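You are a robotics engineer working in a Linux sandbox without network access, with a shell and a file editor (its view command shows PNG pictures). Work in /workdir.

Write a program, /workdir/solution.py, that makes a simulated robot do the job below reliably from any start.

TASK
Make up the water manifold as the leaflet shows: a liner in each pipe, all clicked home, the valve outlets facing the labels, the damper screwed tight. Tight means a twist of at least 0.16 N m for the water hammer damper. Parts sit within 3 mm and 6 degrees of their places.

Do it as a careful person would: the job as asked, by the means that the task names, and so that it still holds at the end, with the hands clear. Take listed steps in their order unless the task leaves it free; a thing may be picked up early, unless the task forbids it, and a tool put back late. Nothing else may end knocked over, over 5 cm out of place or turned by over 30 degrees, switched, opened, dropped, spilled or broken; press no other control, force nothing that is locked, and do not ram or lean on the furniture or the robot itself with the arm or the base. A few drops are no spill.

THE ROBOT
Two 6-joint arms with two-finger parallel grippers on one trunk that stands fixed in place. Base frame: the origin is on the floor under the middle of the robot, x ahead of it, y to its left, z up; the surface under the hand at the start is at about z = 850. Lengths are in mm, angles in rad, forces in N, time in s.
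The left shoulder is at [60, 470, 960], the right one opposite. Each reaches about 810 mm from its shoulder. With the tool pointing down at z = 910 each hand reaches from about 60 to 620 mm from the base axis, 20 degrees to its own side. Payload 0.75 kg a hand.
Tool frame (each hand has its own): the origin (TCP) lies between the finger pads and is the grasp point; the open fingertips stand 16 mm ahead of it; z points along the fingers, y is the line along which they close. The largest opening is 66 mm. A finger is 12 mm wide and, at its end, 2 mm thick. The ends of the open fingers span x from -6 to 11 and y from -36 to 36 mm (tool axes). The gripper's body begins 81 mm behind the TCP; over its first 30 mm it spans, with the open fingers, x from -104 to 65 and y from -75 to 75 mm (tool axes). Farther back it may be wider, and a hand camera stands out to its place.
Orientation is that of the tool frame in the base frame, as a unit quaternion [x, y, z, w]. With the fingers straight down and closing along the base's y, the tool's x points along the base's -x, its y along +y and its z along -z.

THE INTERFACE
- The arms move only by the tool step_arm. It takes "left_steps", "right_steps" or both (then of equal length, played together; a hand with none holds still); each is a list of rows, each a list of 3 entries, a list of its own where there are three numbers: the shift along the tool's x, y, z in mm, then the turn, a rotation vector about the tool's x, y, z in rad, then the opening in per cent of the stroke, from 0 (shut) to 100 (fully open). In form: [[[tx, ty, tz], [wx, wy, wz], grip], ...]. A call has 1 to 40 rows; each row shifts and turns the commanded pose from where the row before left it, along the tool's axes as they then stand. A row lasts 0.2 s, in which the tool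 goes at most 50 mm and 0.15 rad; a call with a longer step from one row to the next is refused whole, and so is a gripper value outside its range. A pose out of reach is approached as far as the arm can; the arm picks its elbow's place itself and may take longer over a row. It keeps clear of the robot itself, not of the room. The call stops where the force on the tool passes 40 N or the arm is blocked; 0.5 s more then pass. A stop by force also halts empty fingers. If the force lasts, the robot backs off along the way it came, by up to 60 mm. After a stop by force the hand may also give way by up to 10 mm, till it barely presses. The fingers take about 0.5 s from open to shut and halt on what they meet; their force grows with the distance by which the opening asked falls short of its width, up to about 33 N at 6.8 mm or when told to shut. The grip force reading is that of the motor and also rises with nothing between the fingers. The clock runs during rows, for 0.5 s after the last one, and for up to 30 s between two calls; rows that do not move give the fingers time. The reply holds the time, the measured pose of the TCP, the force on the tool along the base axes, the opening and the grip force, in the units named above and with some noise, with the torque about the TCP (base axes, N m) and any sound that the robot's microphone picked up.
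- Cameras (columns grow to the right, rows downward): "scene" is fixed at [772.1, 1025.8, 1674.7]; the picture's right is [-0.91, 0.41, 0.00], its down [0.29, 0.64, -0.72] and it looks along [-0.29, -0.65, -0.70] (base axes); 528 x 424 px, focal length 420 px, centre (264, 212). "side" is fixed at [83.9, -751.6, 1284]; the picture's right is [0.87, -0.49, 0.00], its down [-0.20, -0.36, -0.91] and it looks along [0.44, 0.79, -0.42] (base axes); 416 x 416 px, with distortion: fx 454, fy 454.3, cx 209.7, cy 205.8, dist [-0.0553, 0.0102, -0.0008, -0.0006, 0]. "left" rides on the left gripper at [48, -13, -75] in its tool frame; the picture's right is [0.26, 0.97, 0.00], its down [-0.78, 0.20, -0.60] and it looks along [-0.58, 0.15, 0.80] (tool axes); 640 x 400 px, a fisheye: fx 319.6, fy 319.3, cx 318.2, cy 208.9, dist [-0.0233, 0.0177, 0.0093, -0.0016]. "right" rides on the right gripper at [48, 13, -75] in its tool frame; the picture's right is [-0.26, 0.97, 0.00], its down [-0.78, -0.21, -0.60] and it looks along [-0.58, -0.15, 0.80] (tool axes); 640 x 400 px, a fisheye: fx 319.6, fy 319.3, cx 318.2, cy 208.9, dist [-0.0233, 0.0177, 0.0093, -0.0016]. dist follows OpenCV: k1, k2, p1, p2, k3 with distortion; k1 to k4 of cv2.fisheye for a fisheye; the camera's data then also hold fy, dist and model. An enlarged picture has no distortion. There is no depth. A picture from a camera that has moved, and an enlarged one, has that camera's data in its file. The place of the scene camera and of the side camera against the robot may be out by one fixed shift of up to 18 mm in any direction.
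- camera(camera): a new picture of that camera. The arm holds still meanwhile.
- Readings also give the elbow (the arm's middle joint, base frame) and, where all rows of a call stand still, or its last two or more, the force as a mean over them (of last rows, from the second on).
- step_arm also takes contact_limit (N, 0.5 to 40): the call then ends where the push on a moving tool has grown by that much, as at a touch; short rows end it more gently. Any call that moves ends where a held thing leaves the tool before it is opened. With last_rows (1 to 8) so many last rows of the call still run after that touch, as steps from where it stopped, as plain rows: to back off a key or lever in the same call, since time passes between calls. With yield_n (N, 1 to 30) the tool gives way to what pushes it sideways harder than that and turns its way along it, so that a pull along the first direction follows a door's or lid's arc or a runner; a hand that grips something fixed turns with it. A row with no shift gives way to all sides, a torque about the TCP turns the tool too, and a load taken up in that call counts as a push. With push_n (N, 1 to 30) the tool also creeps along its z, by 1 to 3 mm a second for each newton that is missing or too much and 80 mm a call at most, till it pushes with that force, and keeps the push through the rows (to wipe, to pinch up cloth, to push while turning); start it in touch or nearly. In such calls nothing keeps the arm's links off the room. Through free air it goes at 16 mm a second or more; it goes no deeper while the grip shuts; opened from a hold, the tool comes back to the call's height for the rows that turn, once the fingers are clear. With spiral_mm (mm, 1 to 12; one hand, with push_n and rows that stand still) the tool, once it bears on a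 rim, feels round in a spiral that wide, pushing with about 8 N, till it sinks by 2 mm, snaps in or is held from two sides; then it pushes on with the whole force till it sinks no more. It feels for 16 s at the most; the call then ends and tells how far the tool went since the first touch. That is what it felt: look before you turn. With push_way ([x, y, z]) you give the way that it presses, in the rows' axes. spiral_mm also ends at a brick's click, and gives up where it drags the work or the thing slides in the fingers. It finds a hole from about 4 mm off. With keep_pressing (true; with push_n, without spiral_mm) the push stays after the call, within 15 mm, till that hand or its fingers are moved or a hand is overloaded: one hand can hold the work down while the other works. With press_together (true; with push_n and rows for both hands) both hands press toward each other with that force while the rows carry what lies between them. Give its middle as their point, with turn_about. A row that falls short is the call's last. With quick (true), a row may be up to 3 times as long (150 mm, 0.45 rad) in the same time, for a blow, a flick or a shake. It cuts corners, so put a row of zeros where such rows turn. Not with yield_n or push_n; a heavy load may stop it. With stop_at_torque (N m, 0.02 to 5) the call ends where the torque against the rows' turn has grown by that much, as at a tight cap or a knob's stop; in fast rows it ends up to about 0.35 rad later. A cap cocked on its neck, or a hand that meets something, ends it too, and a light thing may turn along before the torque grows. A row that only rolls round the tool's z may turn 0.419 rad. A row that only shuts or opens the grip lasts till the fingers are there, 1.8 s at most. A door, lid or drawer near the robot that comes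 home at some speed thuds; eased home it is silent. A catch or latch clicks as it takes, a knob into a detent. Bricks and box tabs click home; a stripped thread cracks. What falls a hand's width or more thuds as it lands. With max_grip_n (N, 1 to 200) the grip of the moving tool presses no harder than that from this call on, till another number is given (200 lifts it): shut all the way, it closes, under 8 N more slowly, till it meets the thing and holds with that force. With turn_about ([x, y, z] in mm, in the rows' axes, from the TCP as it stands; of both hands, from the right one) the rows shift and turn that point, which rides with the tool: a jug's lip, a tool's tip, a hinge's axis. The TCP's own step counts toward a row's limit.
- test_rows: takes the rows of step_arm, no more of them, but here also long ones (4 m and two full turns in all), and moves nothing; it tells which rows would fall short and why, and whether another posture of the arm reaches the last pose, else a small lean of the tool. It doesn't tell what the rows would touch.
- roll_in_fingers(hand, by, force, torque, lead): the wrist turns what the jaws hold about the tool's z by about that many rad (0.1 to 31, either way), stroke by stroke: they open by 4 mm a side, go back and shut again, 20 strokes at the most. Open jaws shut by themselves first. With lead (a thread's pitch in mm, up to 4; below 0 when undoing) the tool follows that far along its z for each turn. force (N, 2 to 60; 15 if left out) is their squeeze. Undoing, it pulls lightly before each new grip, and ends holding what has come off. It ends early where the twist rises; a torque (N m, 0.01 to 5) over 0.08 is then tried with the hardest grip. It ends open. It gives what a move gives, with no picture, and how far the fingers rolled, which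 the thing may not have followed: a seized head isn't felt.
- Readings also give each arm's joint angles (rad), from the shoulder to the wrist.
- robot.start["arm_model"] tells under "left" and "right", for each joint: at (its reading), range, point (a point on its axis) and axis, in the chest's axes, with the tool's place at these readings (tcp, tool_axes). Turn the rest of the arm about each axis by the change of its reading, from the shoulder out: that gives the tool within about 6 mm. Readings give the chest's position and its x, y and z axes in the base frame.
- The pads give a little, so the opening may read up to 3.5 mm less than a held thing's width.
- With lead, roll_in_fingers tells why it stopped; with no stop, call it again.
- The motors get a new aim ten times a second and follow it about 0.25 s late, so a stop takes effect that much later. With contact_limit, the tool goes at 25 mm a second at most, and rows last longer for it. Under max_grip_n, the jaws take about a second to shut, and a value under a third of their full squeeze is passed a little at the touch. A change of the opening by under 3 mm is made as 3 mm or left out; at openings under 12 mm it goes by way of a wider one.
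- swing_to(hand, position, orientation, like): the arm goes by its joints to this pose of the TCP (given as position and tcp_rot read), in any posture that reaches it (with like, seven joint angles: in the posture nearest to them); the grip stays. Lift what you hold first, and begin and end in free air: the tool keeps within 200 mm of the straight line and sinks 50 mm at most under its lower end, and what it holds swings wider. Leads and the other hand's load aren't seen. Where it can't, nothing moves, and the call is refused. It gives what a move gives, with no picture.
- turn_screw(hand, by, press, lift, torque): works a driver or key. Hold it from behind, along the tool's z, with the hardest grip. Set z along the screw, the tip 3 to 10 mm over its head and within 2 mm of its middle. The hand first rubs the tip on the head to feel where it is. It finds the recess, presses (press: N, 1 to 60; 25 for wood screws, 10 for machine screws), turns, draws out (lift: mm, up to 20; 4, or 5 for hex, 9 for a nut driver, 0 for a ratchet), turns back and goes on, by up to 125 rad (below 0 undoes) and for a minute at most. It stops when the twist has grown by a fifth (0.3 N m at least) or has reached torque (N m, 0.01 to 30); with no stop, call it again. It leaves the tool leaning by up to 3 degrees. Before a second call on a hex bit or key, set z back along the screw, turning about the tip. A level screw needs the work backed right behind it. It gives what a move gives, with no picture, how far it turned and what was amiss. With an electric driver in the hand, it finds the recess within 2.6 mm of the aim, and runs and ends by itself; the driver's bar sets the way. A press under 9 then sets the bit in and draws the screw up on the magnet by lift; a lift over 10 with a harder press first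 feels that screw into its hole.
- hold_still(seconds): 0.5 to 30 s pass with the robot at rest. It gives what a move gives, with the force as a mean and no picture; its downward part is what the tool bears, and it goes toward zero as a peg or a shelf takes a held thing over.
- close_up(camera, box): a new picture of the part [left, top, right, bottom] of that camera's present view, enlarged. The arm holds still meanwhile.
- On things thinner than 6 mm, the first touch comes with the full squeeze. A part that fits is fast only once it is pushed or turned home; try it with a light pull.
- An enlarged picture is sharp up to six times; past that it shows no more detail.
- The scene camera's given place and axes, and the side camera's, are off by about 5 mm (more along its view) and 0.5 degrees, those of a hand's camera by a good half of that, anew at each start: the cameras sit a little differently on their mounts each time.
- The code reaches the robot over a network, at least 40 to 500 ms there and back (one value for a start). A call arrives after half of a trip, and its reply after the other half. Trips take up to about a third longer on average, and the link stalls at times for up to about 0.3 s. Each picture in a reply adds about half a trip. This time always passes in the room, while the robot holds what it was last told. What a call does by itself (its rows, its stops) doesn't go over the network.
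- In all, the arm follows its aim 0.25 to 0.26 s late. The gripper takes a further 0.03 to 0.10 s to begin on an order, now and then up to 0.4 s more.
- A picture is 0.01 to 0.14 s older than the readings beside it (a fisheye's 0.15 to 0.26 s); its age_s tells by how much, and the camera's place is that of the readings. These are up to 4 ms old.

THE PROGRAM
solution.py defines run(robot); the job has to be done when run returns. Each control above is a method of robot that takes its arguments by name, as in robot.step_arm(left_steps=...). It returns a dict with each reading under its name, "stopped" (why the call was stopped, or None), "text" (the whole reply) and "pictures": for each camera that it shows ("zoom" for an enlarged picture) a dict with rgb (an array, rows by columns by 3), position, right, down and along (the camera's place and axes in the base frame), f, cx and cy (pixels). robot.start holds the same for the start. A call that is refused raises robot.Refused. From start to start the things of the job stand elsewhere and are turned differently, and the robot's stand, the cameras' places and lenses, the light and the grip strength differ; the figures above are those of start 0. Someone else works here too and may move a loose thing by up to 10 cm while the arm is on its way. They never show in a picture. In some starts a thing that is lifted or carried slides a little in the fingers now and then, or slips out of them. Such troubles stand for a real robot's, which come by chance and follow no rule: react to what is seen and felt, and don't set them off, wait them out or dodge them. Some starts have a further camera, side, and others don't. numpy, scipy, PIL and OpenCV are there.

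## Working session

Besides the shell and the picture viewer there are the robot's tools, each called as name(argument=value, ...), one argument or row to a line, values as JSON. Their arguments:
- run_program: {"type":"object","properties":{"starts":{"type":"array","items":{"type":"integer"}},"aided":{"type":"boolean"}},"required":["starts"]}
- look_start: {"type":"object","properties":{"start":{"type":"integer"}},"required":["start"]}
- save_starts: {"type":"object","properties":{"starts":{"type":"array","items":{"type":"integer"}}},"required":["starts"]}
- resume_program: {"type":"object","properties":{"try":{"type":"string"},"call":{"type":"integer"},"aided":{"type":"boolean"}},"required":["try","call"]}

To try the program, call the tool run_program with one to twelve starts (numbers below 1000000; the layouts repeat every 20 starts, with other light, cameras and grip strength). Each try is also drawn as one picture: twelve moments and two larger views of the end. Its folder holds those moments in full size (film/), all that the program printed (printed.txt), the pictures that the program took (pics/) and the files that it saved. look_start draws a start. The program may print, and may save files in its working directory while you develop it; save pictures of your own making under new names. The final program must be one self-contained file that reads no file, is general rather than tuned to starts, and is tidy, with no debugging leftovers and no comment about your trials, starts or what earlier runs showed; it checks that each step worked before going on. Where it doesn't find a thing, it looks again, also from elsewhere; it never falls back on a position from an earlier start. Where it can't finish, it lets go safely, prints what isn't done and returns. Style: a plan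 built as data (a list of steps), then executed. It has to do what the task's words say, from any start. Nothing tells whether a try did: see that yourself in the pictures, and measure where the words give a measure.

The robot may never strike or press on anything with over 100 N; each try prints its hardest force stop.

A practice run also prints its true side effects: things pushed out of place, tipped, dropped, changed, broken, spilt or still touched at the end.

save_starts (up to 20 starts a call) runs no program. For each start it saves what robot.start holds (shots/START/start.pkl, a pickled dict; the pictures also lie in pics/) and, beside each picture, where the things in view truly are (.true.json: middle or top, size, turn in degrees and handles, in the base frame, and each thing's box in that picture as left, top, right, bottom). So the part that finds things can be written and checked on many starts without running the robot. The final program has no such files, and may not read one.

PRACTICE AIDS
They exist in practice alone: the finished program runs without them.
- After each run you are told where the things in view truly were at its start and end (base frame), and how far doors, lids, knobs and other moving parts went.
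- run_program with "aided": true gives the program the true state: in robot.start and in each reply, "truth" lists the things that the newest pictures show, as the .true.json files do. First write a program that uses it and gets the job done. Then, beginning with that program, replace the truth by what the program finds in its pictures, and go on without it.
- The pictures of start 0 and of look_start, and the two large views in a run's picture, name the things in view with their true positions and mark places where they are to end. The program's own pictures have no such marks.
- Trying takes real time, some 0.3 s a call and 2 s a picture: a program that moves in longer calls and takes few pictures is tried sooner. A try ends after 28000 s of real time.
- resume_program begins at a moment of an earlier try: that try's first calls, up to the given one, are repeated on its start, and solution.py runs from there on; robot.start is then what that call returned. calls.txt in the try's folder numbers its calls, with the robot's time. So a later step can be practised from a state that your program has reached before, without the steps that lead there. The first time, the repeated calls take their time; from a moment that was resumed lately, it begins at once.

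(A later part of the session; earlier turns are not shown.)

```bash
cd /workdir; cat src/a_geometry.py src/b_view.py
```

```text
import copy
import functools
import itertools
import math
from collections import Counter
from dataclasses import dataclass, field, replace

import cv2
import numpy as np
from scipy.optimize import least_squares
from scipy.spatial import cKDTree
from scipy.spatial.transform import Rotation

# ---------------------------------------------------------------- geometry

X, Y, Z = np.eye(3)
DEG = math.pi / 180
DOWN = np.diag([-1.0, 1.0, -1.0])       # tool axes with the fingers straight down


class Trouble(Exception):
    """A step did not work; the caller may look again and retry."""


class Lost(Exception):
    """Trying again would not help."""


def vec(*values):
    return np.array(values, float)


def unit(v):
    return v / np.sqrt((v * v).sum(-1, keepdims=True) + 1e-24)


def cross(a, b):
    return a[..., [1, 2, 0]] * b[..., [2, 0, 1]] - a[..., [2, 0, 1]] * b[..., [1, 2, 0]]


def norm(v):
    return float(np.linalg.norm(v))


def turn(rotvec):
    return cv2.Rodrigues(np.asarray(rotvec, float))[0]


def rotvec(rotation):
    return Rotation.from_matrix(rotation).as_rotvec()


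def turn_onto(a, b):
    """The smallest rotation that takes direction a to direction b."""
    axis = cross(a, b)
    return turn(unit(axis) * math.atan2(norm(axis), a @ b))


def angle(a, b):
    return math.atan2(norm(cross(a, b)), a @ b)


def heading(v):
    return math.atan2(v[1], v[0])


def wrap(a):
    return (a + math.pi) % (2 * math.pi) - math.pi


def frame(rotation=None, origin=(0, 0, 0)):
    pose = np.eye(4)
    if rotation is not None:
        pose[:3, :3] = rotation
    pose[:3, 3] = origin
    return pose


def inverse(pose):
    return frame(pose[:3, :3].T, -pose[:3, :3].T @ pose[:3, 3])


def carry(pose, points):
    return np.asarray(points, float) @ pose[:3, :3].T + pose[:3, 3]


def shifted(pose, shift):
    return frame(pose[:3, :3], pose[:3, 3] + shift)


def from_twist(twist):
    return frame(turn(twist[:3]), twist[3:])


def to_twist(pose):
    return np.r_[rotvec(pose[:3, :3]), pose[:3, 3]]


def adjoint(pose):
    """Takes a twist from the pose's own frame to the outer one."""
    rotation = pose[:3, :3]
    return np.block([[rotation, np.zeros((3, 3))], [cross(pose[:3, 3], rotation.T).T, rotation]])


def blend(a, b, share):
    """The pose that lies the given share of the way from a to b."""
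    return a @ from_twist(to_twist(inverse(a) @ b) * share)


def stands(pose):
    return abs(pose[2, 2]) > 0.95


def circle(middle, radius, count=12):
    around = np.arange(count) * 2 * math.pi / count
    return middle + radius * np.c_[np.cos(around), np.sin(around), 0 * around]


class Chain:
    """One arm's six joints, as the robot describes them."""

    JOINTS = [0, 1, 3, 4, 5, 6]

    def __init__(self, start, side):
        model = start["arm_model"][side]
        chest = frame(np.array(start["chest axes"]).T, start["chest position"])
        self.home = np.array(model["at"])[self.JOINTS]
        self.low, self.high = np.array(model["range"])[self.JOINTS].T
        self.points = carry(chest, np.array(model["point"])[self.JOINTS])
        self.axes = unit(np.array(model["axis"])[self.JOINTS] @ chest[:3, :3].T)
        axes = Rotation.from_matrix(chest[:3, :3] @ np.array(model["tool_axes"]).T).as_matrix()
        self.tool = frame(axes, carry(chest, model["tcp"]))

    def links(self, joints):
        """The tool's pose, and each joint's axis and a point on it."""
        rotation, shift = np.eye(3), np.zeros(3)
        axes, points = np.empty((6, 3)), np.empty((6, 3))
        for i in range(6):
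            axes[i], points[i] = rotation @ self.axes[i], rotation @ self.points[i] + shift
            rotation = rotation @ turn(self.axes[i] * (joints[i] - self.home[i]))
            shift = points[i] - rotation @ self.points[i]
        return frame(rotation, shift) @ self.tool, axes, points

    def pose(self, joints):
        return self.links(joints)[0]

    def solve(self, goal, joints):
        """Joint angles near the given ones that reach the goal, or None."""
        joints = np.array(joints, float)
        for _ in range(40):
            pose, axes, points = self.links(joints)
            error = np.r_[(goal[:3, 3] - pose[:3, 3]) / 200, rotvec(goal[:3, :3] @ pose[:3, :3].T)]
            if norm(error) < 1e-4:
                return joints
            jacobian = np.r_[cross(axes, pose[:3, 3] - points).T / 200, axes.T]
            step = np.linalg.solve(jacobian.T @ jacobian + 1e-4 * np.eye(6), jacobian.T @ error)
            joints = np.clip(joints + step / max(1, np.abs(step).max() / 0.4), self.low, self.high)
        return None

    def guess(self, goal):
        """Joint angles that reach the goal with the elbow up and the wrist bent downward, or None."""
        shoulder, elbow, wrist = self.points[[1, 2, 4]]
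        upper, fore = norm(elbow - shoulder), norm(wrist - elbow)
        now, then = wrist - shoulder, carry(goal @ inverse(self.tool), wrist) - shoulder
        if not 120 < norm(then) < upper + fore - 0.5:
            return None

        def bend(span):
            return math.acos((span ** 2 - upper ** 2 - fore ** 2) / (2 * upper * fore))

        def lean(v):
            return math.atan2(math.hypot(*v[:2]), v[2]) - math.asin(fore * math.sin(bend(norm(v))) / norm(v))

        joints = self.home + (wrap(heading(then) - heading(now)) * self.axes[0, 2], lean(then) - lean(now),
                              bend(norm(then)) - bend(norm(now)), 0, 0, 0)
        pose, axes, points = self.links(joints)
        onward = unit(points[4] - points[3])
        joints[3] += math.atan2(cross(pose[:3, 2], goal[:3, 2]) @ axes[3],
                                cross(pose[:3, 2], onward) @ cross(goal[:3, 2], onward))
        joints[4] += angle(onward, goal[:3, 2]) - angle(onward, pose[:3, 2])
        pose, axes, _ = self.links(joints)
        joints[5] += math.atan2(cross(pose[:3, 0], goal[:3, 0]) @ axes[5], pose[:3, 0] @ goal[:3, 0])
        return wrap(joints)


# ---------------------------------------------------------------- pictures

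EDGE_HALF = 0.035       # tone step a pixel at which an edge counts by half


class View:
    """A picture with its lens and the camera's pose (x right, y down, z along)."""

    def __init__(self, picture, pose=None):
        self.rgb = picture["rgb"]
        self.focal = vec(picture["f"], picture.get("fy", picture["f"]))
        self.middle = vec(picture["cx"], picture["cy"]) - 0.5
        self.fisheye = picture["dist"] if picture.get("model") == "fisheye" else None
        axes = np.c_[picture["right"], picture["down"], picture["along"]]
        self.told = frame(Rotation.from_matrix(axes).as_matrix(), picture["position"])
        self.pose = self.told if pose is None else pose
        self.size = vec(self.rgb.shape[1], self.rgb.shape[0])
        self.hand = None        # (tool pose, opening) of the hand that carries the camera
        self.screens = []       # things that hide what is behind them, as (shape, pose)

    @property
    def eye(self):
        return self.pose[:3, 3]

    @functools.lru_cache(maxsize=7)
    def tones(self, step):
        """Log brightness and two log colour ratios, smoothed for reading every step pixels."""
        logs = np.log(cv2.GaussianBlur(self.rgb.astype(np.float32), (0, 0), 0.7 * step) + 25)
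        return cv2.transform(logs, np.array([(1 / 3, 1 / 3, 1 / 3), (2.5, -2.5, 0), (1.25, 1.25, -2.5)]))

    def bend(self, theta):
        k, square = self.fisheye, theta ** 2
        return 1 + square * (k[0] + square * (k[1] + square * (k[2] + square * k[3])))

    def project(self, points):
        local = (np.asarray(points, float) - self.eye) @ self.pose[:3, :3]
        if self.fisheye is None:
            scale = 1 / np.maximum(local[..., 2], 1e-3)
        else:
            radius = np.maximum(np.hypot(local[..., 0], local[..., 1]), 1e-9)
            theta = np.minimum(np.arctan2(radius, local[..., 2]), 1.5)
            scale = theta * self.bend(theta) / radius
        return local[..., :2] * scale[..., None] * self.focal + self.middle

    def rays(self, pixels):
        flat = (np.asarray(pixels, float) - self.middle) / self.focal
        if self.fisheye is not None:
            bent = np.maximum(np.linalg.norm(flat, axis=-1), 1e-9)
            theta = bent
            for _ in range(6):
                theta = bent / self.bend(theta)
            flat = flat * (np.tan(theta) / bent)[..., None]
        return unit(np.concatenate([flat, np.ones_like(flat[..., :1])], -1)) @ self.pose[:3, :3].T

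    def on_level(self, pixels, height):
        rays = self.rays(pixels)
        return self.eye + rays * ((height - self.eye[2]) / np.minimum(rays[..., 2], -1e-3))[..., None]

    def shows(self, pixels, margin=2):
        return np.all((pixels >= margin) & (pixels <= self.size - 1 - margin), axis=-1)

    def sees(self, points):
        """Which points are in the picture and not behind the hand's own fingers."""
        seen = self.shows(self.project(points), 3)
        if self.hand is not None:
            back = inverse(self.hand[0])
            seen &= ~behind_fingers(carry(back, self.eye), carry(back, points), self.hand[1])
        for shape, pose in self.screens:
            seen &= ~shape.hides(carry(inverse(pose), points), carry(inverse(pose), self.eye))
        return seen

    def past_fingers(self):
        """Which pixels look past the hand's own fingers."""
        pixels = np.stack(np.meshgrid(*(np.arange(2, size, 4) for size in self.size)), -1)
        back = inverse(self.hand[0])
        points = carry(back, self.eye + 200 * self.rays(pixels.reshape(-1, 2)))
        free = ~behind_fingers(carry(back, self.eye), points, self.hand[1]).reshape(pixels.shape[:2])
        return cv2.resize(cv2.erode(free.astype(np.uint8), np.ones((3, 3))), self.rgb.shape[1::-1]) > 0

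    def scale_at(self, point):
        """Pixels to the millimetre at that point."""
        across = unit(cross(point - self.eye, self.pose[:3, 0]))
        return norm(self.project(point + across) - self.project(point))

    def read(self, pixels, step=1):
        grid = np.asarray(pixels, np.float32).reshape(len(pixels), -1, 2)
        values = cv2.remap(self.tones(step), grid, None, cv2.INTER_LINEAR, borderMode=cv2.BORDER_REPLICATE)
        return values.reshape(np.shape(pixels)[:-1] + (3,))


def edge_strength(slope, cues):
    """How much of an edge each tone slope is; a cue's direction says what is expected, its length how surely."""
    size = np.linalg.norm(slope, axis=-1)
    sure = np.linalg.norm(cues, axis=1)[:, None]
    return np.maximum(size * (1 - sure) + np.einsum("nkc,nc->nk", slope, cues), 0)


def edge_weight(strength):
    return strength ** 2 / (strength ** 2 + EDGE_HALF ** 2) * (1 + np.minimum(strength, 0.2) / 0.2) / 2


class Outline:
    """The edges that a shape at some pose should show in one view."""

    def __init__(self, view, shape, pose):
        points, tangents, outwards, cues = shape.edges(carry(inverse(pose), view.eye))
        keep = view.sees(carry(pose, points))
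        self.view, self.points, self.cues = view, points[keep], cues[keep]
        world = carry(pose, self.points)
        self.pixels = view.project(world)
        self.slopes = np.stack([view.project(world + 0.1 * axis) - self.pixels for axis in pose[:3, :3].T], 2) / 0.1
        along = np.einsum("nij,nj->ni", self.slopes, unit(tangents[keep]))
        self.lengths = np.linalg.norm(along, axis=1) / np.linalg.norm(self.slopes, axis=(1, 2)) * math.sqrt(2)
        normals = unit(along)[:, ::-1] * (-1, 1)
        facing = np.einsum("ni,nij,nj->n", normals, self.slopes, outwards[keep])
        self.normals = normals * np.where(facing < 0, -1, 1)[:, None]

    def jacobian(self, directions):
        """How the edge points move along the given picture directions under a twist of the shape."""
        gradient = np.einsum("ni,nij->nj", np.broadcast_to(directions, self.pixels.shape), self.slopes)
        return np.c_[cross(self.points, gradient), gradient]

    def best_shift(self, reach, step):
        """The shift in the picture, up to reach pixels, that lays the outline on most edges."""
        count = math.ceil(reach / step)
        shifts = np.mgrid[-count:count + 1, -count:count + 1].reshape(2, -1).T * float(step)
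        shifts = shifts[np.linalg.norm(shifts, axis=1) <= reach + step / 2]
        some = slice(None, None, 1 + len(self.pixels) // 200)
        places, across = self.pixels[some, None] + shifts, self.normals[some, None] * step
        slope = (self.view.read(places + across, step) - self.view.read(places - across, step)) / 2
        score = self.lengths[some] @ edge_weight(edge_strength(slope, self.cues[some]))
        return shifts[np.argmax(score * (1 - 0.1 * np.linalg.norm(shifts, axis=1) / reach))]

    def edges_near(self, reach, step):
        """For each sample, the few strongest edges along its normal: offsets and weights."""
        count = math.ceil(reach / step) + 5
        offsets = np.arange(-count, count + 1.0) * step
        line = self.pixels[:, None] + self.normals[:, None] * offsets[:, None]
        along = self.normals[:, None, ::-1] * (1.5, -1.5) * step
        tones = sum(self.view.read(line + k * along, step) for k in range(-2, 3)) / 5
        slope = (tones[:, 2:] - tones[:, :-2]) / 2
        shading = np.clip(0, np.minimum(slope[:, :-6], slope[:, 6:]), np.maximum(slope[:, :-6], slope[:, 6:]))
        strength = edge_strength(slope[:, 3:-3] - shading, self.cues)
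        before, here, after = strength[:, :-2], strength[:, 1:-1], strength[:, 2:]
        place = offsets[5:-5] + step * np.clip((after - before) / (2 * (2 * here - before - after) + 1e-9), -0.5, 0.5)
        weight = ((here > before) & (here >= after)) * edge_weight(here)
        best = np.argsort(-weight, axis=1)[:, :4]
        return np.take_along_axis(place, best, 1), np.take_along_axis(weight, best, 1)


@dataclass
class Fit:
    pose: np.ndarray
    support: float = 0.0    # share of the expected edges that were found
    count: float = 0.0      # edge samples in view; foreshortened ones count less
    information: np.ndarray = field(default_factory=lambda: np.zeros((6, 6)))
    doubt: float = 0.0      # for how far it lies from where it was expected


def best_fit(fits):
    """The fit that explains most: edges that were found count for it, missing ones against it."""
    most = max(fit.count for fit in fits) + 1e-9
    return max(fits, key=lambda fit: (fit.support - 0.35) * fit.count / most - fit.doubt)


def spread(turns, shifts, about=np.eye(4)):
    """Inverse covariance of a twist from its spreads (degrees, mm) about and along the axes of the given frame."""
    weights = 1 / np.r_[np.broadcast_to(turns, 3) * DEG, np.broadcast_to(shifts, 3)] ** 2
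    basis = adjoint(inverse(about))
    return basis.T @ np.diag(weights) @ basis


def reading_step(pixels):
    return 2 ** int(np.clip(round(math.log2(max(pixels, 1))), 0, 4))


def fit_edges(views, shape, pose, prior, reach=0.0, slack=1.5, anchor=None):
    """Move the shape from the given pose till its edges lie on the pictures' edges.

    prior is the inverse covariance of a twist about the anchor pose, in the shape's frame. The shape is first
    sought up to reach mm sideways in the first view; after that its edges may be slack mm off.
    """
    anchor = pose if anchor is None else anchor
    scales = [view.scale_at(carry(pose, shape.middle)) for view in views]
    if reach:
        outline = Outline(views[0], shape, pose)
        if len(outline.points) < 10:
            return Fit(pose)
        shift = outline.best_shift(reach * scales[0], reading_step(max(reach / 9, slack / 2) * scales[0]))
        jacobian = np.r_[outline.jacobian(vec(1, 0)), outline.jacobian(vec(0, 1))]
        goal = np.repeat(shift, len(outline.points))
        weight = 100 / len(goal)
        pose = pose @ from_twist(np.linalg.solve(weight * jacobian.T @ jacobian + prior, weight * jacobian.T @ goal))
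    result = Fit(pose)
    for level in list(np.geomspace(slack, 0.25, math.ceil(math.log2(slack / 0.25)) + 1)) + [0.2]:
        terms = []
        for view, scale in zip(views, scales):
            outline, width = Outline(view, shape, pose), max(level * scale, 0.9)
            if len(outline.points) >= 6:
                place, weight = outline.edges_near(2.5 * width + 1, reading_step(width / 1.5))
                terms.append((outline.jacobian(outline.normals) / width, place / width, weight, outline.lengths))
        if not terms:
            return Fit(pose)
        jacobian, place, weight, lengths = (np.concatenate(part) for part in zip(*terms))
        gone, step = to_twist(inverse(anchor) @ pose), np.zeros(6)
        for _ in range(5):
            pull = weight * np.exp(-0.5 * (place - (jacobian @ step)[:, None]) ** 2)
            total = pull.sum(1)
            trust = lengths * total / (total + 0.15) * np.minimum(total, 1) / 2
            goal = (pull * place).sum(1) / (total + 1e-9)
            information = jacobian.T @ (jacobian * trust[:, None])
            step = np.linalg.solve(information + prior, jacobian.T @ (trust * goal) - prior @ gone)
        pose = pose @ from_twist(step)
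        found = (np.minimum(2.5 * weight, 1) * np.exp(-0.5 * ((place - (jacobian @ step)[:, None]) / 1.4) ** 2)).max(1)
        gone = to_twist(inverse(anchor) @ pose)
        result = Fit(pose, float(np.average(found, weights=lengths)), float(lengths.sum()), information, 0.004 * gone @ prior @ gone)
    return result


def fit_part(view, shape, pose, prior, reach=0.0, slack=1.5, tries=0, doubt=0.0):
    """The best fit_edges from the pose, from any turn of a part's corners about its axis, and from further tries."""
    scatter = np.random.default_rng(0).standard_normal((tries, 6)) @ np.linalg.cholesky(np.linalg.inv(prior)).T
    fits = []
    for twist, spin in zip([np.zeros(6)] * len(shape.spins) + list(scatter), itertools.cycle(shape.spins)):
        spun = frame(turn(Z * spin))
        fits.append(fit_edges([view], shape, pose @ from_twist(twist) @ spun, adjoint(spun).T @ prior @ adjoint(spun),
                              reach, slack, pose @ spun))
    fit = best_fit(fits)
    fit.doubt += doubt
    return fit
```

```bash
cd /workdir; cat src/c_shapes.py src/d_bench.py
```

```text
# ---------------------------------------------------------------- shapes

# Tone of each material (see View.tones) against that of the bench's wood, and how far it can be relied on.
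WOOD_HUE = vec(0.27, 0.52)
MATERIALS = {
    "wood": (vec(0, 0, 0), 1.0),
    "white": (vec(0.25, -0.25, -0.5), 1.0),
    "grey": (vec(-0.45, -0.3, -0.6), 0.9),
    "steel": (vec(-0.1, -0.3, -0.6), 0.6),
    "mirror": (vec(-0.3, 0, 0), 0.2),
    "brass": (vec(-0.3, 0.4, 1.6), 0.8),
    "dark": (vec(-1.2, -0.3, -0.5), 0.9),
    "bore": (vec(-0.8, 0.7, 1.2), 0.8),
    "red": (vec(-0.5, 2.6, 0.6), 1.0),
    "blue": (vec(-0.4, -1.3, -2.4), 1.0),
    "green": (vec(-0.4, -1.9, -0.2), 1.0),
    "yellow": (vec(-0.1, 0, 1.5), 1.0),
}


def cue(inner, outer):
    """What an edge from one material to another should look like; outer None is any background."""
    if outer is None:
        return 0.4 * cue(inner, "wood")
    (first, a), (second, b) = MATERIALS[inner], MATERIALS[outer]
    return unit(second - first) * min(a, b)


class Turned:
    """A solid of revolution. Its profile runs (height, radius, material from there on) from foot to top."""

    def __init__(self, profile, place=np.eye(4), rough=(), creases=()):
        self.place = place
        self.creases = set(creases)     # rings that show although the material is the same on both sides
        self.height, self.radius = np.array([p[:2] for p in profile], float).T
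        self.materials = [p[2] for p in profile[:-1]]
        self.rough = set(rough)         # faces that are not truly round and give no outline
        self.normals = unit(np.c_[np.diff(self.height), -np.diff(self.radius)])     # (radial, axial)

    def blocks(self, points, eye):
        """Whether the solid lies between each point and the eye (both in the part's frame)."""
        back = inverse(self.place)
        p, d = carry(back, points)[:, None], unit(carry(back, eye) - carry(back, points))[:, None]
        z0, z1, r0, r1 = self.height[:-1], self.height[1:], self.radius[:-1], self.radius[1:]
        flat = np.abs(z1 - z0) < 1e-6
        slope = (r1 - r0) / np.where(flat, 1, z1 - z0)
        here, rate = r0 + slope * (p[..., 2] - z0), slope * d[..., 2]
        a = (d[..., :2] ** 2).sum(-1) - rate ** 2
        b = (p[..., :2] * d[..., :2]).sum(-1) - here * rate
        root = b ** 2 - a * ((p[..., :2] ** 2).sum(-1) - here ** 2)
        hit = np.zeros(root.shape, bool)
        for sign in (-1, 1):
            t = (-b + sign * np.sqrt(np.maximum(root, 0))) / np.where(np.abs(a) < 1e-9, 1e-9, a)
            z = p[..., 2] + t * d[..., 2]
            hit |= ~flat & (root > 0) & (t > 0) & ((z - z0) * (z - z1) < 0)
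        t = (z0 - p[..., 2]) / np.where(np.abs(d[..., 2]) < 1e-9, 1e-9, d[..., 2])
        reach = np.linalg.norm(p[..., :2] + t[..., None] * d[..., :2], axis=-1)
        return (hit | flat & (t > 0) & ((reach - r0) * (reach - r1) < 0)).any(1)

    @functools.cache
    def rings(self, behind, pitch):
        """Samples of the borders between faces: the faces' normals, and a row each for both, one or the other in view."""
        normals, rows = [], []
        for i in range(1, len(self.normals)):
            if i in self.rough or i - 1 in self.rough:
                continue
            a = np.arange(0.05, 2 * math.pi, pitch / self.radius[i])
            out = np.c_[np.cos(a), np.sin(a), 0 * a]
            lower, upper = (out * n[0] + Z * n[1] for n in self.normals[i - 1:i + 1])
            before, after = self.materials[i - 1:i + 1]
            hollow = min(self.normals[i - 1][0], self.normals[i][0]) < -0.1
            convex = self.normals[i - 1][0] * self.normals[i][1] - self.normals[i - 1][1] * self.normals[i][0] > 0
            cases = [(before != after or i in self.creases, (1, 1), cross(upper + lower, cross(Z, out)), cue(before, after)),
                     (convex, (1, 0), upper + lower, cue(before, after if hollow else behind)),
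                     (convex, (0, 1), upper + lower, cue(after, before if hollow else behind))]
            for shows, facing, outward, look in cases:
                if shows:
                    normals.append(np.stack([lower, upper], 1))
                    rows.append(np.c_[out * self.radius[i] + Z * self.height[i], cross(Z, out), outward,
                                      np.tile(look, (len(a), 1)), unit(upper + lower), np.tile(facing, (len(a), 1))])
        return np.vstack(normals), np.vstack(rows)

    @functools.cache
    def flanks(self, behind, pitch):
        """Samples of the profile where it can form an outline: (radial, axial) place, direction and normal, and cue."""
        rows = []
        for i, normal in enumerate(self.normals):
            start, end = np.c_[self.radius, self.height][i:i + 2]
            count = int(norm(end - start) / pitch) * (i not in self.rough and normal[0] >= 0.1)
            rows += [np.r_[start + (end - start) * (k + 0.5) / count, end - start, normal, cue(self.materials[i], behind)]
                     for k in range(count)]
        return np.reshape(rows, (-1, 9))

    def edges(self, eye, behind, pitch):
        """Outline and material borders as seen from the eye, hidden or not, with a lift off the surface."""
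        eye = carry(inverse(self.place), eye)
        normals, rings = self.rings(behind, pitch)
        facing = np.einsum("nki,ni->nk", normals, unit(eye - rings[:, :3])) > 0.03
        rows, flanks = [rings[(facing == rings[:, 15:]).all(1), :15]], self.flanks(behind, pitch)
        cosine = (flanks[:, 4] * flanks[:, 0] + flanks[:, 5] * (flanks[:, 1] - eye[2])) / (flanks[:, 4] * norm(eye[:2]) + 1e-9)
        flanks, cosine = flanks[np.abs(cosine) < 1], cosine[np.abs(cosine) < 1]
        for a in (heading(eye) - np.arccos(cosine), heading(eye) + np.arccos(cosine)):
            place, line, normal = (np.stack([r * np.cos(a), r * np.sin(a), z], 1) for r, z in flanks[:, :6].T.reshape(3, 2, -1))
            rows.append(np.hstack([place, line, normal, flanks[:, 6:], normal]))
        rows = np.vstack(rows)
        axes = self.place[:3, :3].T
        return carry(self.place, rows[:, :3]), rows[:, 3:6] @ axes, rows[:, 6:9] @ axes, rows[:, 9:12], rows[:, 12:] @ axes

    def skin(self, pitch):
        """Points spread over the surface, with their normals and materials."""
        points, normals, names = [], [], []
        for i, (radial, axial) in enumerate(self.normals):
            z0, z1, r0, r1 = *self.height[i:i + 2], *self.radius[i:i + 2]
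            count = round(math.hypot(z1 - z0, r1 - r0) / pitch)
            for share in (np.arange(count) + 0.5) / max(count, 1):
                r = r0 + share * (r1 - r0)
                a = np.arange(0, 2 * math.pi, pitch / r)
                out = np.c_[np.cos(a), np.sin(a), 0 * a]
                points.append(out * r + Z * (z0 + share * (z1 - z0)))
                normals.append(out * radial + Z * axial)
                names += [self.materials[i]] * len(a)
        return carry(self.place, np.vstack(points)), np.vstack(normals) @ self.place[:3, :3].T, np.array(names)


class Prism:
    """A regular prism between two heights, with a corner toward +x."""

    def __init__(self, low, high, corner, sides, material):
        self.low, self.high, self.sides, self.material = low, high, sides, material
        self.corners = circle(np.zeros(3), corner, sides)
        self.faces = unit(self.corners + np.roll(self.corners, -1, 0))
        self.planes = np.r_[np.c_[self.faces, np.full(sides, corner * math.cos(math.pi / sides))],
                            [(0, 0, 1, high), (0, 0, -1, -low)]]

    def blocks(self, points, eye):
        return crosses(self.planes, eye, points)

    def edges(self, eye, behind, pitch):
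        return self.edges_facing(tuple(self.planes[:, :3] @ eye > self.planes[:, 3]), behind, pitch)

    @functools.cache
    def edges_facing(self, front, behind, pitch):
        """The edges that show when these faces are in view."""
        rows, count = [np.empty((0, 15))], self.sides
        for i, (corner, onward) in enumerate(zip(self.corners, np.roll(self.corners, -1, 0) - self.corners)):
            low, high = corner + Z * self.low, corner + Z * self.high
            for start, line, other in ((low, high - low, (i - 1) % count), (high, onward, count), (low, onward, count + 1)):
                if front[i] != front[other] or front[i] and self.material == "brass":
                    lift = unit(self.planes[i, :3] + self.planes[other, :3])
                    look = cue(self.material, behind) * (front[i] != front[other])
                    share = np.linspace(0.1, 0.9, int(norm(line) / pitch))[:, None]
                    rows.append(np.c_[start + share * line, np.tile(np.r_[line, lift, look, lift], (len(share), 1))])
        return np.split(np.vstack(rows), 5, axis=1)

    def skin(self, pitch):
        u, v = np.mgrid[0.1:1:0.2, self.low + pitch / 2:self.high:pitch].reshape(2, -1, 1)
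        points = [a * (1 - u) + b * u + Z * v for a, b in zip(self.corners, np.roll(self.corners, -1, 0))]
        return np.vstack(points), np.repeat(self.faces, len(u), 0), np.full(self.sides * len(u), self.material)


class Block:
    """A box that hides what is in it or behind it."""

    def __init__(self, low, high):
        self.low, self.high = vec(*low), vec(*high)
        self.planes = np.c_[np.r_[np.eye(3), -np.eye(3)], np.r_[self.high, -self.low]]

    def hides(self, points, eye):
        return crosses(self.planes, eye, points)


def crosses(planes, eye, points):
    """Whether the line from the eye to each point passes through the convex solid n . p <= d."""
    rate = (points - eye) @ planes[:, :3].T
    t = (planes[:, 3] - planes[:, :3] @ eye) / np.where(np.abs(rate) < 1e-9, 1e-9, rate)
    return np.where(rate < 0, t, 0).max(1, initial=0) < np.where(rate >= 0, t, 1).min(1, initial=1)


class Shape:
    """Solids in one frame: the origin is the middle of the foot, z points to the top."""

    def __init__(self, *solids, behind="wood", pitch=1.3):
        self.solids, self.behind, self.pitch = solids, behind, pitch
        self.length, self.radius = solids[0].height.max(), solids[0].radius.max()
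        self.middle = Z * self.length / 2
        self.sunk = -1.0    # what lies under this height is out of sight
        self.skin = [np.concatenate(part) for part in zip(*(s.skin(1.6) for s in solids))]
        names, counts = np.unique(self.skin[2][self.skin[2] != "dark"], return_counts=True)
        self.colour = names[np.argmax(counts)]
        sides = [solid.sides for solid in solids if isinstance(solid, Prism)]
        self.spins = [k * 2 * math.pi / sides[0] / 3 for k in range(3)] if sides else [0.0]

    def aloft(self):
        """The same shape against an unknown background."""
        other = copy.copy(self)
        other.behind = None
        return other

    def above(self, height):
        """The same shape standing in a hole of that depth."""
        other = copy.copy(self)
        other.sunk, other.skin = height, [part[self.skin[0][:, 2] > height] for part in self.skin]
        other.middle = Z * (height + self.length) / 2
        return other

    def hides(self, points, eye):
        return np.any([solid.blocks(points, eye) for solid in self.solids], axis=0)

    def edges(self, eye):
        parts = zip(*(solid.edges(eye, self.behind, self.pitch) for solid in self.solids))
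        points, tangents, outwards, cues, lifts = (np.concatenate(part) for part in parts)
        seen = ~self.hides(points + 0.08 * lifts, eye) & (points[:, 2] > self.sunk)
        return points[seen], tangents[seen], outwards[seen], cues[seen]


FINGERTIP = 16.0
# A finger as planes (n, d) with n . p <= d inside, in tool axes with y counted outward from the pad.
FINGER = np.array([(0, 0, 1, 17.2), (0, -1, -0.07, -0.1), (0, 1, 0.47, 10.0), (0, 1, 0, 27.5),
                   (-1, 0, 0.42, 12.0), (1, 0, 0.33, 13.6), (0, 0, -1, 72.0)])


def behind_fingers(eye, points, opening):
    """Whether a finger lies between the eye and each point (tool axes)."""
    return np.any([crosses(FINGER, eye * (1, sign, 1) - Y * opening / 2, points * (1, sign, 1) - Y * opening / 2)
                   for sign in (1, -1)], axis=0)


MARK = 22.4             # a pipe has a thick line this far from its foot
LINER_FLANGE = 1.7


def pipe_shape(length, colour, lined=False):
    """A pipe is open at its top and shut at its foot."""
    wall = [(0, 0, colour), (0, 6.2, colour), (1.3, 7.5, colour),
            (MARK - 0.7, 7.5, "dark"), (MARK + 0.7, 7.5, colour), (length - 0.6, 7.5, colour)]
    if lined:
        top = length + LINER_FLANGE
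        return Shape(Turned(wall + [(length, 7.05, "mirror"), (top, 7.05, "mirror"), (top, 4.25, "dark"), (top, 0, None)],
                            creases=[7]), behind=None, pitch=1.0)
    return Shape(Turned(wall + [(length, 6.9, colour), (length, 6.2, colour), (length - 0.6, 5.65, "dark"),
                                (length - 0.6, 0, None)]), pitch=1.0)


def wheel_shape(colour):
    return Shape(Turned([(0, 0, "dark"), (0, 3.4, colour), (0, 8, colour), (10, 8, colour), (10, 15.2, colour),
                         (11.7, 16.1, colour), (20.8, 16.1, colour), (22.7, 15.2, colour), (22.7, 0, None)],
                        rough=[5], creases=[2, 7]), Prism(11.7, 20.8, 17, 10, colour))


SOCKET = [(20, 0, "dark"), (20, 7.65, "dark"), (1.2, 7.65, "white"), (0, 9.2, "white"), (0, 12.3, "white"),
          (3, 12.9, "white"), (14, 12.9, "white"), (17, 12.4, "white")]
OUTLET_HEIGHT, VALVE_SHOULDER = 34.8, 49.9
SHAPES = {
    "damper": Shape(Turned([(0, 0, "brass"), (0, 6.5, "brass"), (1, 7.4, "brass"), (12, 7.4, "brass"), (22, 7.4, "brass"),
                            (22, 12.3, "mirror"), (27, 16, "mirror"), (74.5, 16, "mirror"), (81, 12.6, "mirror"),
                            (84, 5.5, "mirror"), (84, 0, None)]), Prism(12, 22, 13.86, 6, "brass")),
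    "short pipe": pipe_shape(84, "grey"),
    "long pipe": pipe_shape(128, "grey"),
    "pipe stub": pipe_shape(58, "red"),
    "liner": Shape(Turned([(0, 0, "mirror"), (0, 4.4, "mirror"), (1.6, 5.25, "mirror"), (25, 5.25, "mirror"),
                           (25, 7.05, "mirror"), (26.7, 7.05, "steel"), (26.7, 4.25, "dark"), (26.7, 0, None)]), pitch=0.8),
    "stop end": Shape(Turned(SOCKET + [(27.9, 12.4, "white"), (31.9, 8.8, "white"), (31.9, 0, None)], creases=[9])),
    "valve": Shape(Turned(SOCKET + [(45.9, 12.4, "white"), (49.9, 8.8, "white"), (49.9, 3.2, "brass"),
                                    (59.8, 3.2, "brass"), (61.3, 2.2, "brass"), (61.3, 0, None)], creases=[9]),
                   Turned([(8, 0, "white"), (8, 8.45, "white"), (19.3, 8.45, "brass"), (19.3, 10.3, "brass"),
                           (29.2, 10.3, "brass"), (29.2, 6.5, "dark"), (29.2, 0, None)],
                          frame(turn(Y * math.pi / 2), Z * OUTLET_HEIGHT))),
    "blue wheel": wheel_shape("blue"),
    "green wheel": wheel_shape("green"),
    "yellow wheel": wheel_shape("yellow"),
}
LINED = {kind: pipe_shape(SHAPES[kind].length, SHAPES[kind].colour, True) for kind in SHAPES if "pipe" in kind}

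PORT_PITCH = 60.0
PORT_TOP = 75.0
LABEL_AT = vec(-44.0, 0, 18.2)
LABEL_HALF = vec(7.5, 25.0, 0)
PORTS = {"sink": 2, "washer": 1, "dishes": 0, "spare": -1, "damper": -2}
LABEL_COLOURS = {"sink": "blue", "washer": "green", "dishes": "yellow", "spare": "white", "damper": "white"}


def line_rows(start, line, outward, look, count):
    """Samples of a straight edge, as rows of point, tangent, outward direction and cue."""
    return np.c_[start + np.linspace(0.03, 0.97, count)[:, None] * line, np.tile(np.r_[line, outward, look], (count, 1))]


class Manifold:
    """The labels and port mouths. The origin is on the bench under the middle port, the labels lie toward -x."""

    HANDHOLD = vec(0, -30, 52)      # the tool's place for a grip on the tube between two ports
    middle = vec(-20, 0, 45)
    blocks = board, body = Block((-56, -165, 0), (40, 165, 19)), Block((-18, -158, 0), (18, 158, 76))

    def __init__(self):
        rows = []
        for name, index in PORTS.items():
            for across, along, count in ((X, Y, 24), (-X, Y, 24), (Y, X, 8), (-Y, X, 8)):
                start = LABEL_AT + Y * index * PORT_PITCH + (across - along) * LABEL_HALF
                rows.append(line_rows(start, 2 * along * LABEL_HALF, across, cue(LABEL_COLOURS[name], "wood"), count))
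        self.labels = np.vstack(rows)
        collet = [(60, 12.5, "brass"), (72, 12.5, "brass"), (72, 11.55, "white"), (75, 11.55, "white"),
                  (75, 9.2, "white"), (73.8, 7.65, "white"), (72, 7.65, "bore"), (60, 7.65, None)]
        self.collet = Shape(Turned(collet, rough=[0]), behind=None, pitch=1.8)
        boss = [(60, 13.5, "brass"), (73.3, 13.5, "brass"), (74, 12.9, "brass"), (74, 9.2, "brass"), (72.5, 7.65, "bore"),
                (60, 7.65, None)]
        self.boss = Shape(Turned(boss, rough=[0], creases=[1, 2, 3]), behind=None, pitch=1.8)

    def edges(self, eye):
        parts = [np.split(self.labels, 4, axis=1)]
        for index in (2, 1, 0, -1):
            points, *rest = self.collet.edges(eye - Y * index * PORT_PITCH)
            parts.append([points + Y * index * PORT_PITCH, *rest])
        return [np.concatenate(part) for part in zip(*parts)]


class Rack:
    """The two steps with holes in which the pipes come. The origin is on the bench, amid the pipes' holes."""

    HOLES = np.array([(0, y, 0) for y in (-66, -22, 22, 66)])
    FLOOR = 6.0     # what stands in a hole stands this much higher than the bench
    middle = vec(28, 0, 20)
    blocks = Block((-19, -88, 0), (28, 88, 27)), Block((28, -88, 0), (75, 88, 18))

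    def __init__(self):
        rows, ring = [], circle(np.zeros(3), 1, 16)
        for step, holes, radius in zip(self.blocks, (self.HOLES, self.HOLES + 56 * X), (8.2, 5.7)):
            size = step.high - step.low
            for start, line, outward in ((step.high, -X * size, Y), (step.high, -Y * size, X), (step.high - Y * size, -X * size, -Y)):
                rows.append(line_rows(start, line, outward, np.zeros(3), int(norm(line) / 3)))
            rows += [np.c_[hole + Z * size + radius * ring, cross(Z, ring), ring, np.tile(cue("dark", None), (16, 1))]
                     for hole in holes]
        self.rows = np.vstack(rows)

    def edges(self, eye):
        return np.split(self.rows, 4, axis=1)


class Leaflet:
    """The page on its stand. The origin is its lower right corner, it runs along +y and leans back toward +x."""

    SLOPE = vec(148, 0, 268)    # from the lower edge to the upper one
    WIDTH = 440.0
    middle = SLOPE / 2
    foot = Block((0, 0, 0), (192, WIDTH, 5))

    def __init__(self):
        self.blocks = [self.foot] + [Block((x - 4, 0, 0), (x + 4, self.WIDTH, 8 + x * self.SLOPE[2] / self.SLOPE[0]))
                                     for x in range(0, 152, 4)]
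        up = unit(self.SLOPE)
        self.rows = np.vstack([line_rows(start, line, outward, cue("white", behind), 70) for start, line, outward, behind in
                               ((0, self.SLOPE, -Y, None), (0, Y * 240, -up, "wood"), (self.SLOPE, Y * 240, up, None))])

    def edges(self, eye):
        return np.split(self.rows, 4, axis=1)

    def hides(self, points, eye):
        front = unit(cross(self.SLOPE, Y))
        return crosses(np.array([(*front, 3), (*-front, 9), (0, -1, 0, 3), (0, 1, 0, self.WIDTH), (0, 0, -1, 0),
                                 (0, 0, 1, self.SLOPE[2])]), eye, points) | self.foot.hides(points, eye)


# ---------------------------------------------------------------- what stands in the way

def box_points(low, high, pitch):
    """Points on the faces of a box."""
    grid = np.stack(np.meshgrid(*(np.linspace(a, b, max(2, round((b - a) / pitch) + 1)) for a, b in zip(low, high))), -1)
    points = grid.reshape(-1, 3)
    return points[((points == low) | (points == high)).any(1)]


def finger_points():
    rows = []
    for z in (16, 12, 8, 4, 0, -5, -10, -16, -22, -30, -38, -46, -56, -68):
        back = FINGERTIP - z
        for x in np.linspace(max(-3.5 - 0.42 * back, -30), min(7 + 0.3 * back, 27), 3 + int(back) // 14):
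            rows += [(x, y, z) for y in np.linspace(0.07 * back, min(1 + 0.47 * back, 26), 2 + int(back) // 25)]
    return np.array(rows)


FINGER_POINTS = finger_points()
BODY_POINTS = np.vstack([box_points((-42, -78, -100), (28, 78, -72), 11),      # rail
                         box_points((38, -28, -94), (65, 28, -68), 10),        # camera
                         box_points((-122, -26, -140), (-42, 26, -94), 13),    # bracket opposite the camera
                         box_points((-40, -36, -230), (28, 36, -100), 24)])    # wrist


def hand_points(opening):
    finger = FINGER_POINTS + Y * opening / 2
    return np.vstack([finger, finger * (1, -1, 1), BODY_POINTS])


class Relief:
    """How high things stand over each spot of the bench."""

    CELL = 2.0
    CORNER = vec(-100, -900)

    def __init__(self, level):
        self.level = level
        self.heights = np.full((550, 950), level, np.float32)

    def copy(self):
        other = Relief(self.level)
        other.heights = self.heights.copy()
        return other

    def cells(self, points):
        index = np.rint((np.asarray(points)[..., :2] - self.CORNER) / self.CELL).astype(int)
        return np.clip(index[..., 0], 0, 549), np.clip(index[..., 1], 0, 949)

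    def add_points(self, points):
        np.maximum.at(self.heights, self.cells(points), points[:, 2].astype(np.float32))

    def add_slab(self, corners, top, outside=False):
        mask = np.zeros(self.heights.shape, np.uint8)
        cv2.fillPoly(mask, [np.c_[self.cells(corners)[::-1]].astype(np.int32)], 1)
        covered = (mask > 0) != outside
        self.heights[covered] = np.maximum(self.heights[covered], top)

    def add_block(self, block, pose):
        (x0, y0, _), (x1, y1, top) = block.low, block.high
        self.add_slab(carry(pose, [(x0, y0, 0), (x1, y0, 0), (x1, y1, 0), (x0, y1, 0)]), pose[2, 3] + top)

    def merged(self, other):
        both = self.copy()
        np.maximum(both.heights, other.heights, out=both.heights)
        return both

    def grown(self, margin, rise=0.0):
        """The relief with everything on the bench wider by the margin and higher by the rise."""
        other, size = Relief(self.level), 2 * round(margin / self.CELL) + 1
        other.heights = cv2.dilate(self.heights, cv2.getStructuringElement(cv2.MORPH_ELLIPSE, (size, size)))
        other.heights[other.heights > self.level + 1] += rise
        return other

    def gap(self, points):
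        """The least height of the points over what is under them."""
        return float((points[..., 2] - self.heights[self.cells(points)]).min())

    def hits(self, points):
        """How many of the points lie in something that stands on the bench."""
        heights = self.heights[self.cells(points)]
        return int(((points[..., 2] < heights) & (heights > self.level + 1)).sum())
```

```bash
cd /workdir; cat src/e_arm.py src/f_calibration.py
```

```text
# ---------------------------------------------------------------- one arm

STROKE = 66.0
STILL = np.zeros(6)
TOUCH = 13.0        # a push that grows by this much is a touch, not the joints' friction
STIFFNESS = vec(43, 265, 227, 10, 37, 10) * 1000    # of the soft joints, N mm a radian


class Arm:
    """An arm with its camera. Poses are true ones: the readings corrected by the calibration."""

    def __init__(self, robot, side, readings):
        self.robot, self.side, self.readings = robot, side, readings
        self.chain = Chain(robot.start, side)
        self.handed = -np.sign(self.chain.axes[5] @ self.chain.tool[:3, 2])     # the last joint's sense, counterclockwise
        self.offsets = np.zeros(6)      # true joint angles less the read ones
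        self.twist = np.zeros(6)        # true seat of the camera against the told one
        self.lens = robot.start["pictures"][side]
        self.seat = inverse(self.told) @ View(self.lens).told
        self.grip = 100.0               # the opening asked for, in per cent
        self.wood = None                # tone of the bench in this camera
        self.held = None
        self.held_width = 0.0
        self.snaps = 0                  # heard so far while this arm moved
        self.fell_short = False         # its last call asked for a pose out of reach

    def read(self, name):
        return self.readings[f"{self.side}_{name}"]

    def call(self, control, **arguments):
        try:
            reply = getattr(self.robot, control)(**arguments)
        except self.robot.Refused as refusal:
            raise Trouble(f"the {self.side} arm refused: {refusal}") from refusal
        self.readings.update({k: v for k, v in reply.items() if k != "pictures"})
        self.snaps += any(line.startswith("heard") and "snap" in line for line in reply["text"].splitlines())
        self.fell_short = "out of reach" in reply["text"]
        return reply

    @property
    def told(self):
        return frame(Rotation.from_quat(self.read("tcp_rot")).as_matrix(), self.read("position"))

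    @property
    def told_joints(self):
        return np.array(self.read("joint angles"))[Chain.JOINTS]

    @property
    def joints(self):
        return self.told_joints + self.offsets

    @property
    def wound(self):
        """How far the last joint stands counterclockwise of its middle, seen along the fingers."""
        return self.handed * self.joints[5]

    @property
    def pose(self):
        return self.correction(self.told_joints) @ self.told

    @property
    def opening(self):
        return self.read("opening")

    @property
    def push(self):
        """The upward force on the tool, the joints' friction included."""
        return self.read("contact_force")[2]

    @property
    def mount(self):
        return self.seat @ from_twist(self.twist)

    def still_holds(self):
        return self.opening > 0.55 * self.held_width

    def load_points(self):
        return [] if self.held is None else [carry(self.held.seat, self.held.shape.skin[0][::7])]

    def points_at(self, joints, body):
        """Where the body's points (tool axes) and the forearm would be at these joint angles."""
        pose, _, points = self.chain.links(joints)
        forearm = np.linspace(points[2], points[4], 12)[:, None] + 40 * np.array([X, -X, Y, -Y, -Z])
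        return np.vstack([carry(pose, body), forearm.reshape(-1, 3)])

    def correction(self, told_joints):
        return self.chain.pose(told_joints + self.offsets) @ inverse(self.chain.pose(told_joints))

    def reach(self, goal):
        """Joint angles for the goal with the elbow up and the wrist bent, clear of the joints' ends, or None."""
        joints = self.chain.guess(goal)
        if joints is None or not self.comfortable(joints):
            return None
        return joints

    def comfortable(self, joints):
        inside = np.all((joints > self.chain.low + 0.12) & (joints < self.chain.high - 0.12))
        return bool(inside and joints[2] > 0.42 and joints[4] > 0.22)

    def strain(self, joints):
        """A cost for postures in which the arm is stretched or its wrist is far from the middle of its range."""
        return (0.25 * abs(joints[4] - 1.2) + 0.1 * abs(joints[3]) + 0.05 * abs(joints[5]) + max(0, abs(joints[5]) - 2.6)
                + 1.5 * max(0, 0.85 - joints[2]) + max(0, 0.5 - joints[4]))

    def ladder(self, joints, height):
        """Joint angles straight up from the given ones, 18 mm apart; at the end of its reach the hand leans out."""
        pose, rungs, lean = self.chain.pose(joints), [joints], 0.0
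        across = unit(cross(pose[:3, 3] - self.chain.points[1], Z))
        while len(rungs) * 18 < height + 18 and lean < 45 * DEG:
            goal = frame(turn(across * lean) @ pose[:3, :3], pose[:3, 3] + Z * min(18 * len(rungs), height))
            higher = self.chain.solve(goal, rungs[-1])
            if higher is None or higher[2] < min(0.42, joints[2]):
                lean += 3 * DEG
            elif higher[4] < 0.1:
                break
            else:
                rungs.append(higher)
        return rungs

    # -- pictures

    def lens_view(self, tool=None):
        """The wide view's geometry with the tool at the given pose."""
        view = View(self.lens, (self.pose if tool is None else tool) @ self.mount)
        view.hand = (view.pose @ inverse(self.mount), self.opening)
        return view

    def place_view(self, view):
        view.pose = self.correction(view.joints) @ view.told @ from_twist(self.twist)
        view.hand = (view.pose @ inverse(self.mount), view.opening)
        return view

    def picture(self, points=None, border=0.0):
        """A wide picture, or an enlarged one of the given points and border mm around them."""
        if points is None:
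            picture = self.call("camera", camera=self.side)["pictures"][self.side]
        else:
            lens = self.lens_view()
            pixels = lens.project(points)
            border = max(border * lens.scale_at(np.mean(points, 0)), 24 - np.ptp(pixels, axis=0).max() / 2)
            low = np.clip(pixels.min(0) - border, 0, lens.size - 40)
            high = np.clip(pixels.max(0) + border, low + 40, lens.size)
            picture = self.call("close_up", camera=self.side, box=[int(v) for v in (*low, *high)])["pictures"]["zoom"]
        view = View(picture)
        view.arm, view.joints, view.opening = self, self.told_joints, self.opening
        return self.place_view(view)

    # -- motion

    def play(self, rows, **options):
        """Send rows (twists of the tool); the reply of the last call made."""
        steps = []
        for row in rows:
            count = 1 + int(max(norm(row[3:]) / 49, norm(row[:3]) / (0.149 if row[[0, 1, 3, 4, 5]].any() else 0.4)))
            steps += [[(row[3:] / count).tolist(), (row[:3] / count).tolist(), self.grip]] * count
        for first in range(0, len(steps), 40):
            reply = self.call("step_arm", **{f"{self.side}_steps": steps[first:first + 40]}, **options)
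            if reply["stopped"]:
                break
        return reply

    def rows_through(self, waypoints, speed):
        """Rows that take the arm by its joints through the waypoints, starting and ending gently."""
        here, joints = self.told, self.told_joints
        error = here @ inverse(self.chain.pose(joints))
        path = [joints] + [w - self.offsets for w in waypoints]
        dense = np.vstack([np.linspace(a, b, 2 + int(np.abs(b - a).max() / 0.02))[:-1] for a, b in zip(path, path[1:])] + [path[-1]])
        poses = [error @ self.chain.pose(q) for q in dense]
        steps = np.array([to_twist(inverse(a) @ b) for a, b in zip(poses, poses[1:])])
        effort = np.maximum(np.linalg.norm(steps[:, 3:], axis=1) / speed, np.linalg.norm(steps[:, :3], axis=1) / 0.135)
        along = np.r_[0, np.cumsum(effort + 1e-9)]
        count = math.ceil(along[-1] + (1 if along[-1] > 1 else 0))
        shares = np.r_[0.5, np.ones(count - 2), 0.5] if count > 2 else np.ones(count)
        marks = np.cumsum(shares) / shares.sum() * along[-1]
        stops = [here] + [error @ self.chain.pose([np.interp(m, along, column) for column in dense.T]) for m in marks]
        return [to_twist(inverse(a) @ b) for a, b in zip(stops, stops[1:])]

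    def follow(self, waypoints, speed):
        """Go through what should be free air."""
        if waypoints and self.play(self.rows_through(waypoints, speed) + [STILL])["stopped"]:
            raise Trouble(f"the {self.side} hand was stopped on its way")

    def line_to(self, goal):
        """Waypoints along the straight line to the goal."""
        start, joints, waypoints = self.pose, self.joints, []
        for share in np.linspace(0, 1, 2 + int(norm(goal[:3, 3] - start[:3, 3]) / 12))[1:]:
            joints = self.chain.solve(blend(start, goal, share), joints)
            if joints is None:
                raise Trouble(f"the {self.side} hand does not reach that far")
            waypoints.append(joints)
        return waypoints

    def glide(self, goal, speed=25.0):
        self.follow(self.line_to(goal), speed)

    def rise(self, height, speed=20.0):
        self.follow(self.ladder(self.joints, height)[1:], speed)

    def miss(self, goal):
        return to_twist(inverse(self.pose) @ goal)

    def settle(self, goal, tolerance=1.0, tries=4):
        """Make up for what the soft joints fall short of the goal, without bearing down on anything."""
        for _ in range(tries):
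            row = self.miss(goal)
            if self.push > 9:
                goal = shifted(goal, Z * max(0, self.pose[2, 3] + 0.5 - goal[2, 3]))
                row = np.r_[0, 0, 0, self.pose[2, :3] * (self.push - 4) / 2]
            elif norm(row[3:]) < tolerance and norm(row[:3]) < 0.8 * DEG:
                break
            if self.play([row / max(1, norm(row[3:]) / 10)])["stopped"]:
                raise Trouble(f"the {self.side} hand was stopped")

    def approach(self, goal):
        """Go to the goal slowly enough to stop at a touch; whether it was reached."""
        for limit in TOUCH + vec(0, 3, 6):
            if not self.play(self.rows_through(self.line_to(goal), 8) + [STILL], contact_limit=limit)["stopped"]:
                break
            note("touch", self.miss(goal)[3:], self.read("contact_force"), self.read("torque"))
        self.settle(goal, tries=7)
        if self.fell_short and norm(self.miss(goal)[3:]) > 3.5:
            raise Trouble(f"the {self.side} hand does not reach that far")
        return self.miss(goal)[5] < 3.5

    def give(self, point, force):
        """The row by which the joints give way to that force at the point: it adds the force without leaning aside."""
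        pose, axes, points = self.chain.links(self.joints)
        return to_twist(inverse(pose) @ self.chain.pose(self.joints + cross(axes, point - points) @ force / STIFFNESS))

    def relax(self, tip, force=-1.0):
        """Press down with the tip (tool axes) by no more than about that force."""
        if self.push > force + 4:
            self.play([self.give(carry(self.pose, tip), Z * (self.push - force))])

    def aim_opening(self, width):
        self.grip = float(np.clip(100 * width / STROKE, 0, 100))

    def set_opening(self, width):
        self.aim_opening(width)
        self.play([STILL])


# ---------------------------------------------------------------- calibration

BENCH = 850.0       # about; the calibration finds the level


class Calibration:
    """Finds the manifold's pose and each arm's joint and camera errors from views of the manifold."""

    SPREAD = np.r_[[2 * DEG] * 6, [0.3 * DEG] * 3, [2.5] * 3]

    def __init__(self, arms, manifold):
        self.arms, self.manifold, self.sightings = arms, manifold, []

    def add(self, view, fit):
        camera = inverse(fit.pose) @ view.pose
        lever = adjoint(camera)
        noise = 2 * np.linalg.inv(fit.information + spread(10, 50)) + lever @ np.linalg.inv(spread(0.08, 0.2)) @ lever.T
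        seat = inverse(view.arm.chain.pose(view.joints)) @ view.told
        self.sightings.append((view, camera, np.linalg.cholesky(np.linalg.inv(noise)).T, seat))
        self.solve()

    def solve(self):
        def unpack(x):
            errors = dict(zip(self.arms, x[4:].reshape(-1, 12) * self.SPREAD))
            return frame(turn(Z * x[3] * DEG), x[:3]), errors

        def misses(x):
            manifold, errors = unpack(x)
            rows = [x[4:], [(x[2] - BENCH) / 3]]
            for view, camera, weight, seat in self.sightings:
                error = errors[view.arm]
                expected = view.arm.chain.pose(view.joints + error[:6]) @ seat @ from_twist(error[6:])
                rows.append(weight @ to_twist(camera @ inverse(expected) @ manifold))
            return np.concatenate(rows)

        first = np.concatenate([self.manifold[:3, 3], [heading(self.manifold[:3, 0]) / DEG]]
                               + [np.r_[arm.offsets, arm.twist] / self.SPREAD for arm in self.arms])
        self.manifold, errors = unpack(least_squares(misses, first, loss="soft_l1", f_scale=2, ftol=1e-4).x)
        for arm in self.arms:
            arm.offsets, arm.twist = errors[arm][:6], errors[arm][6:]
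```

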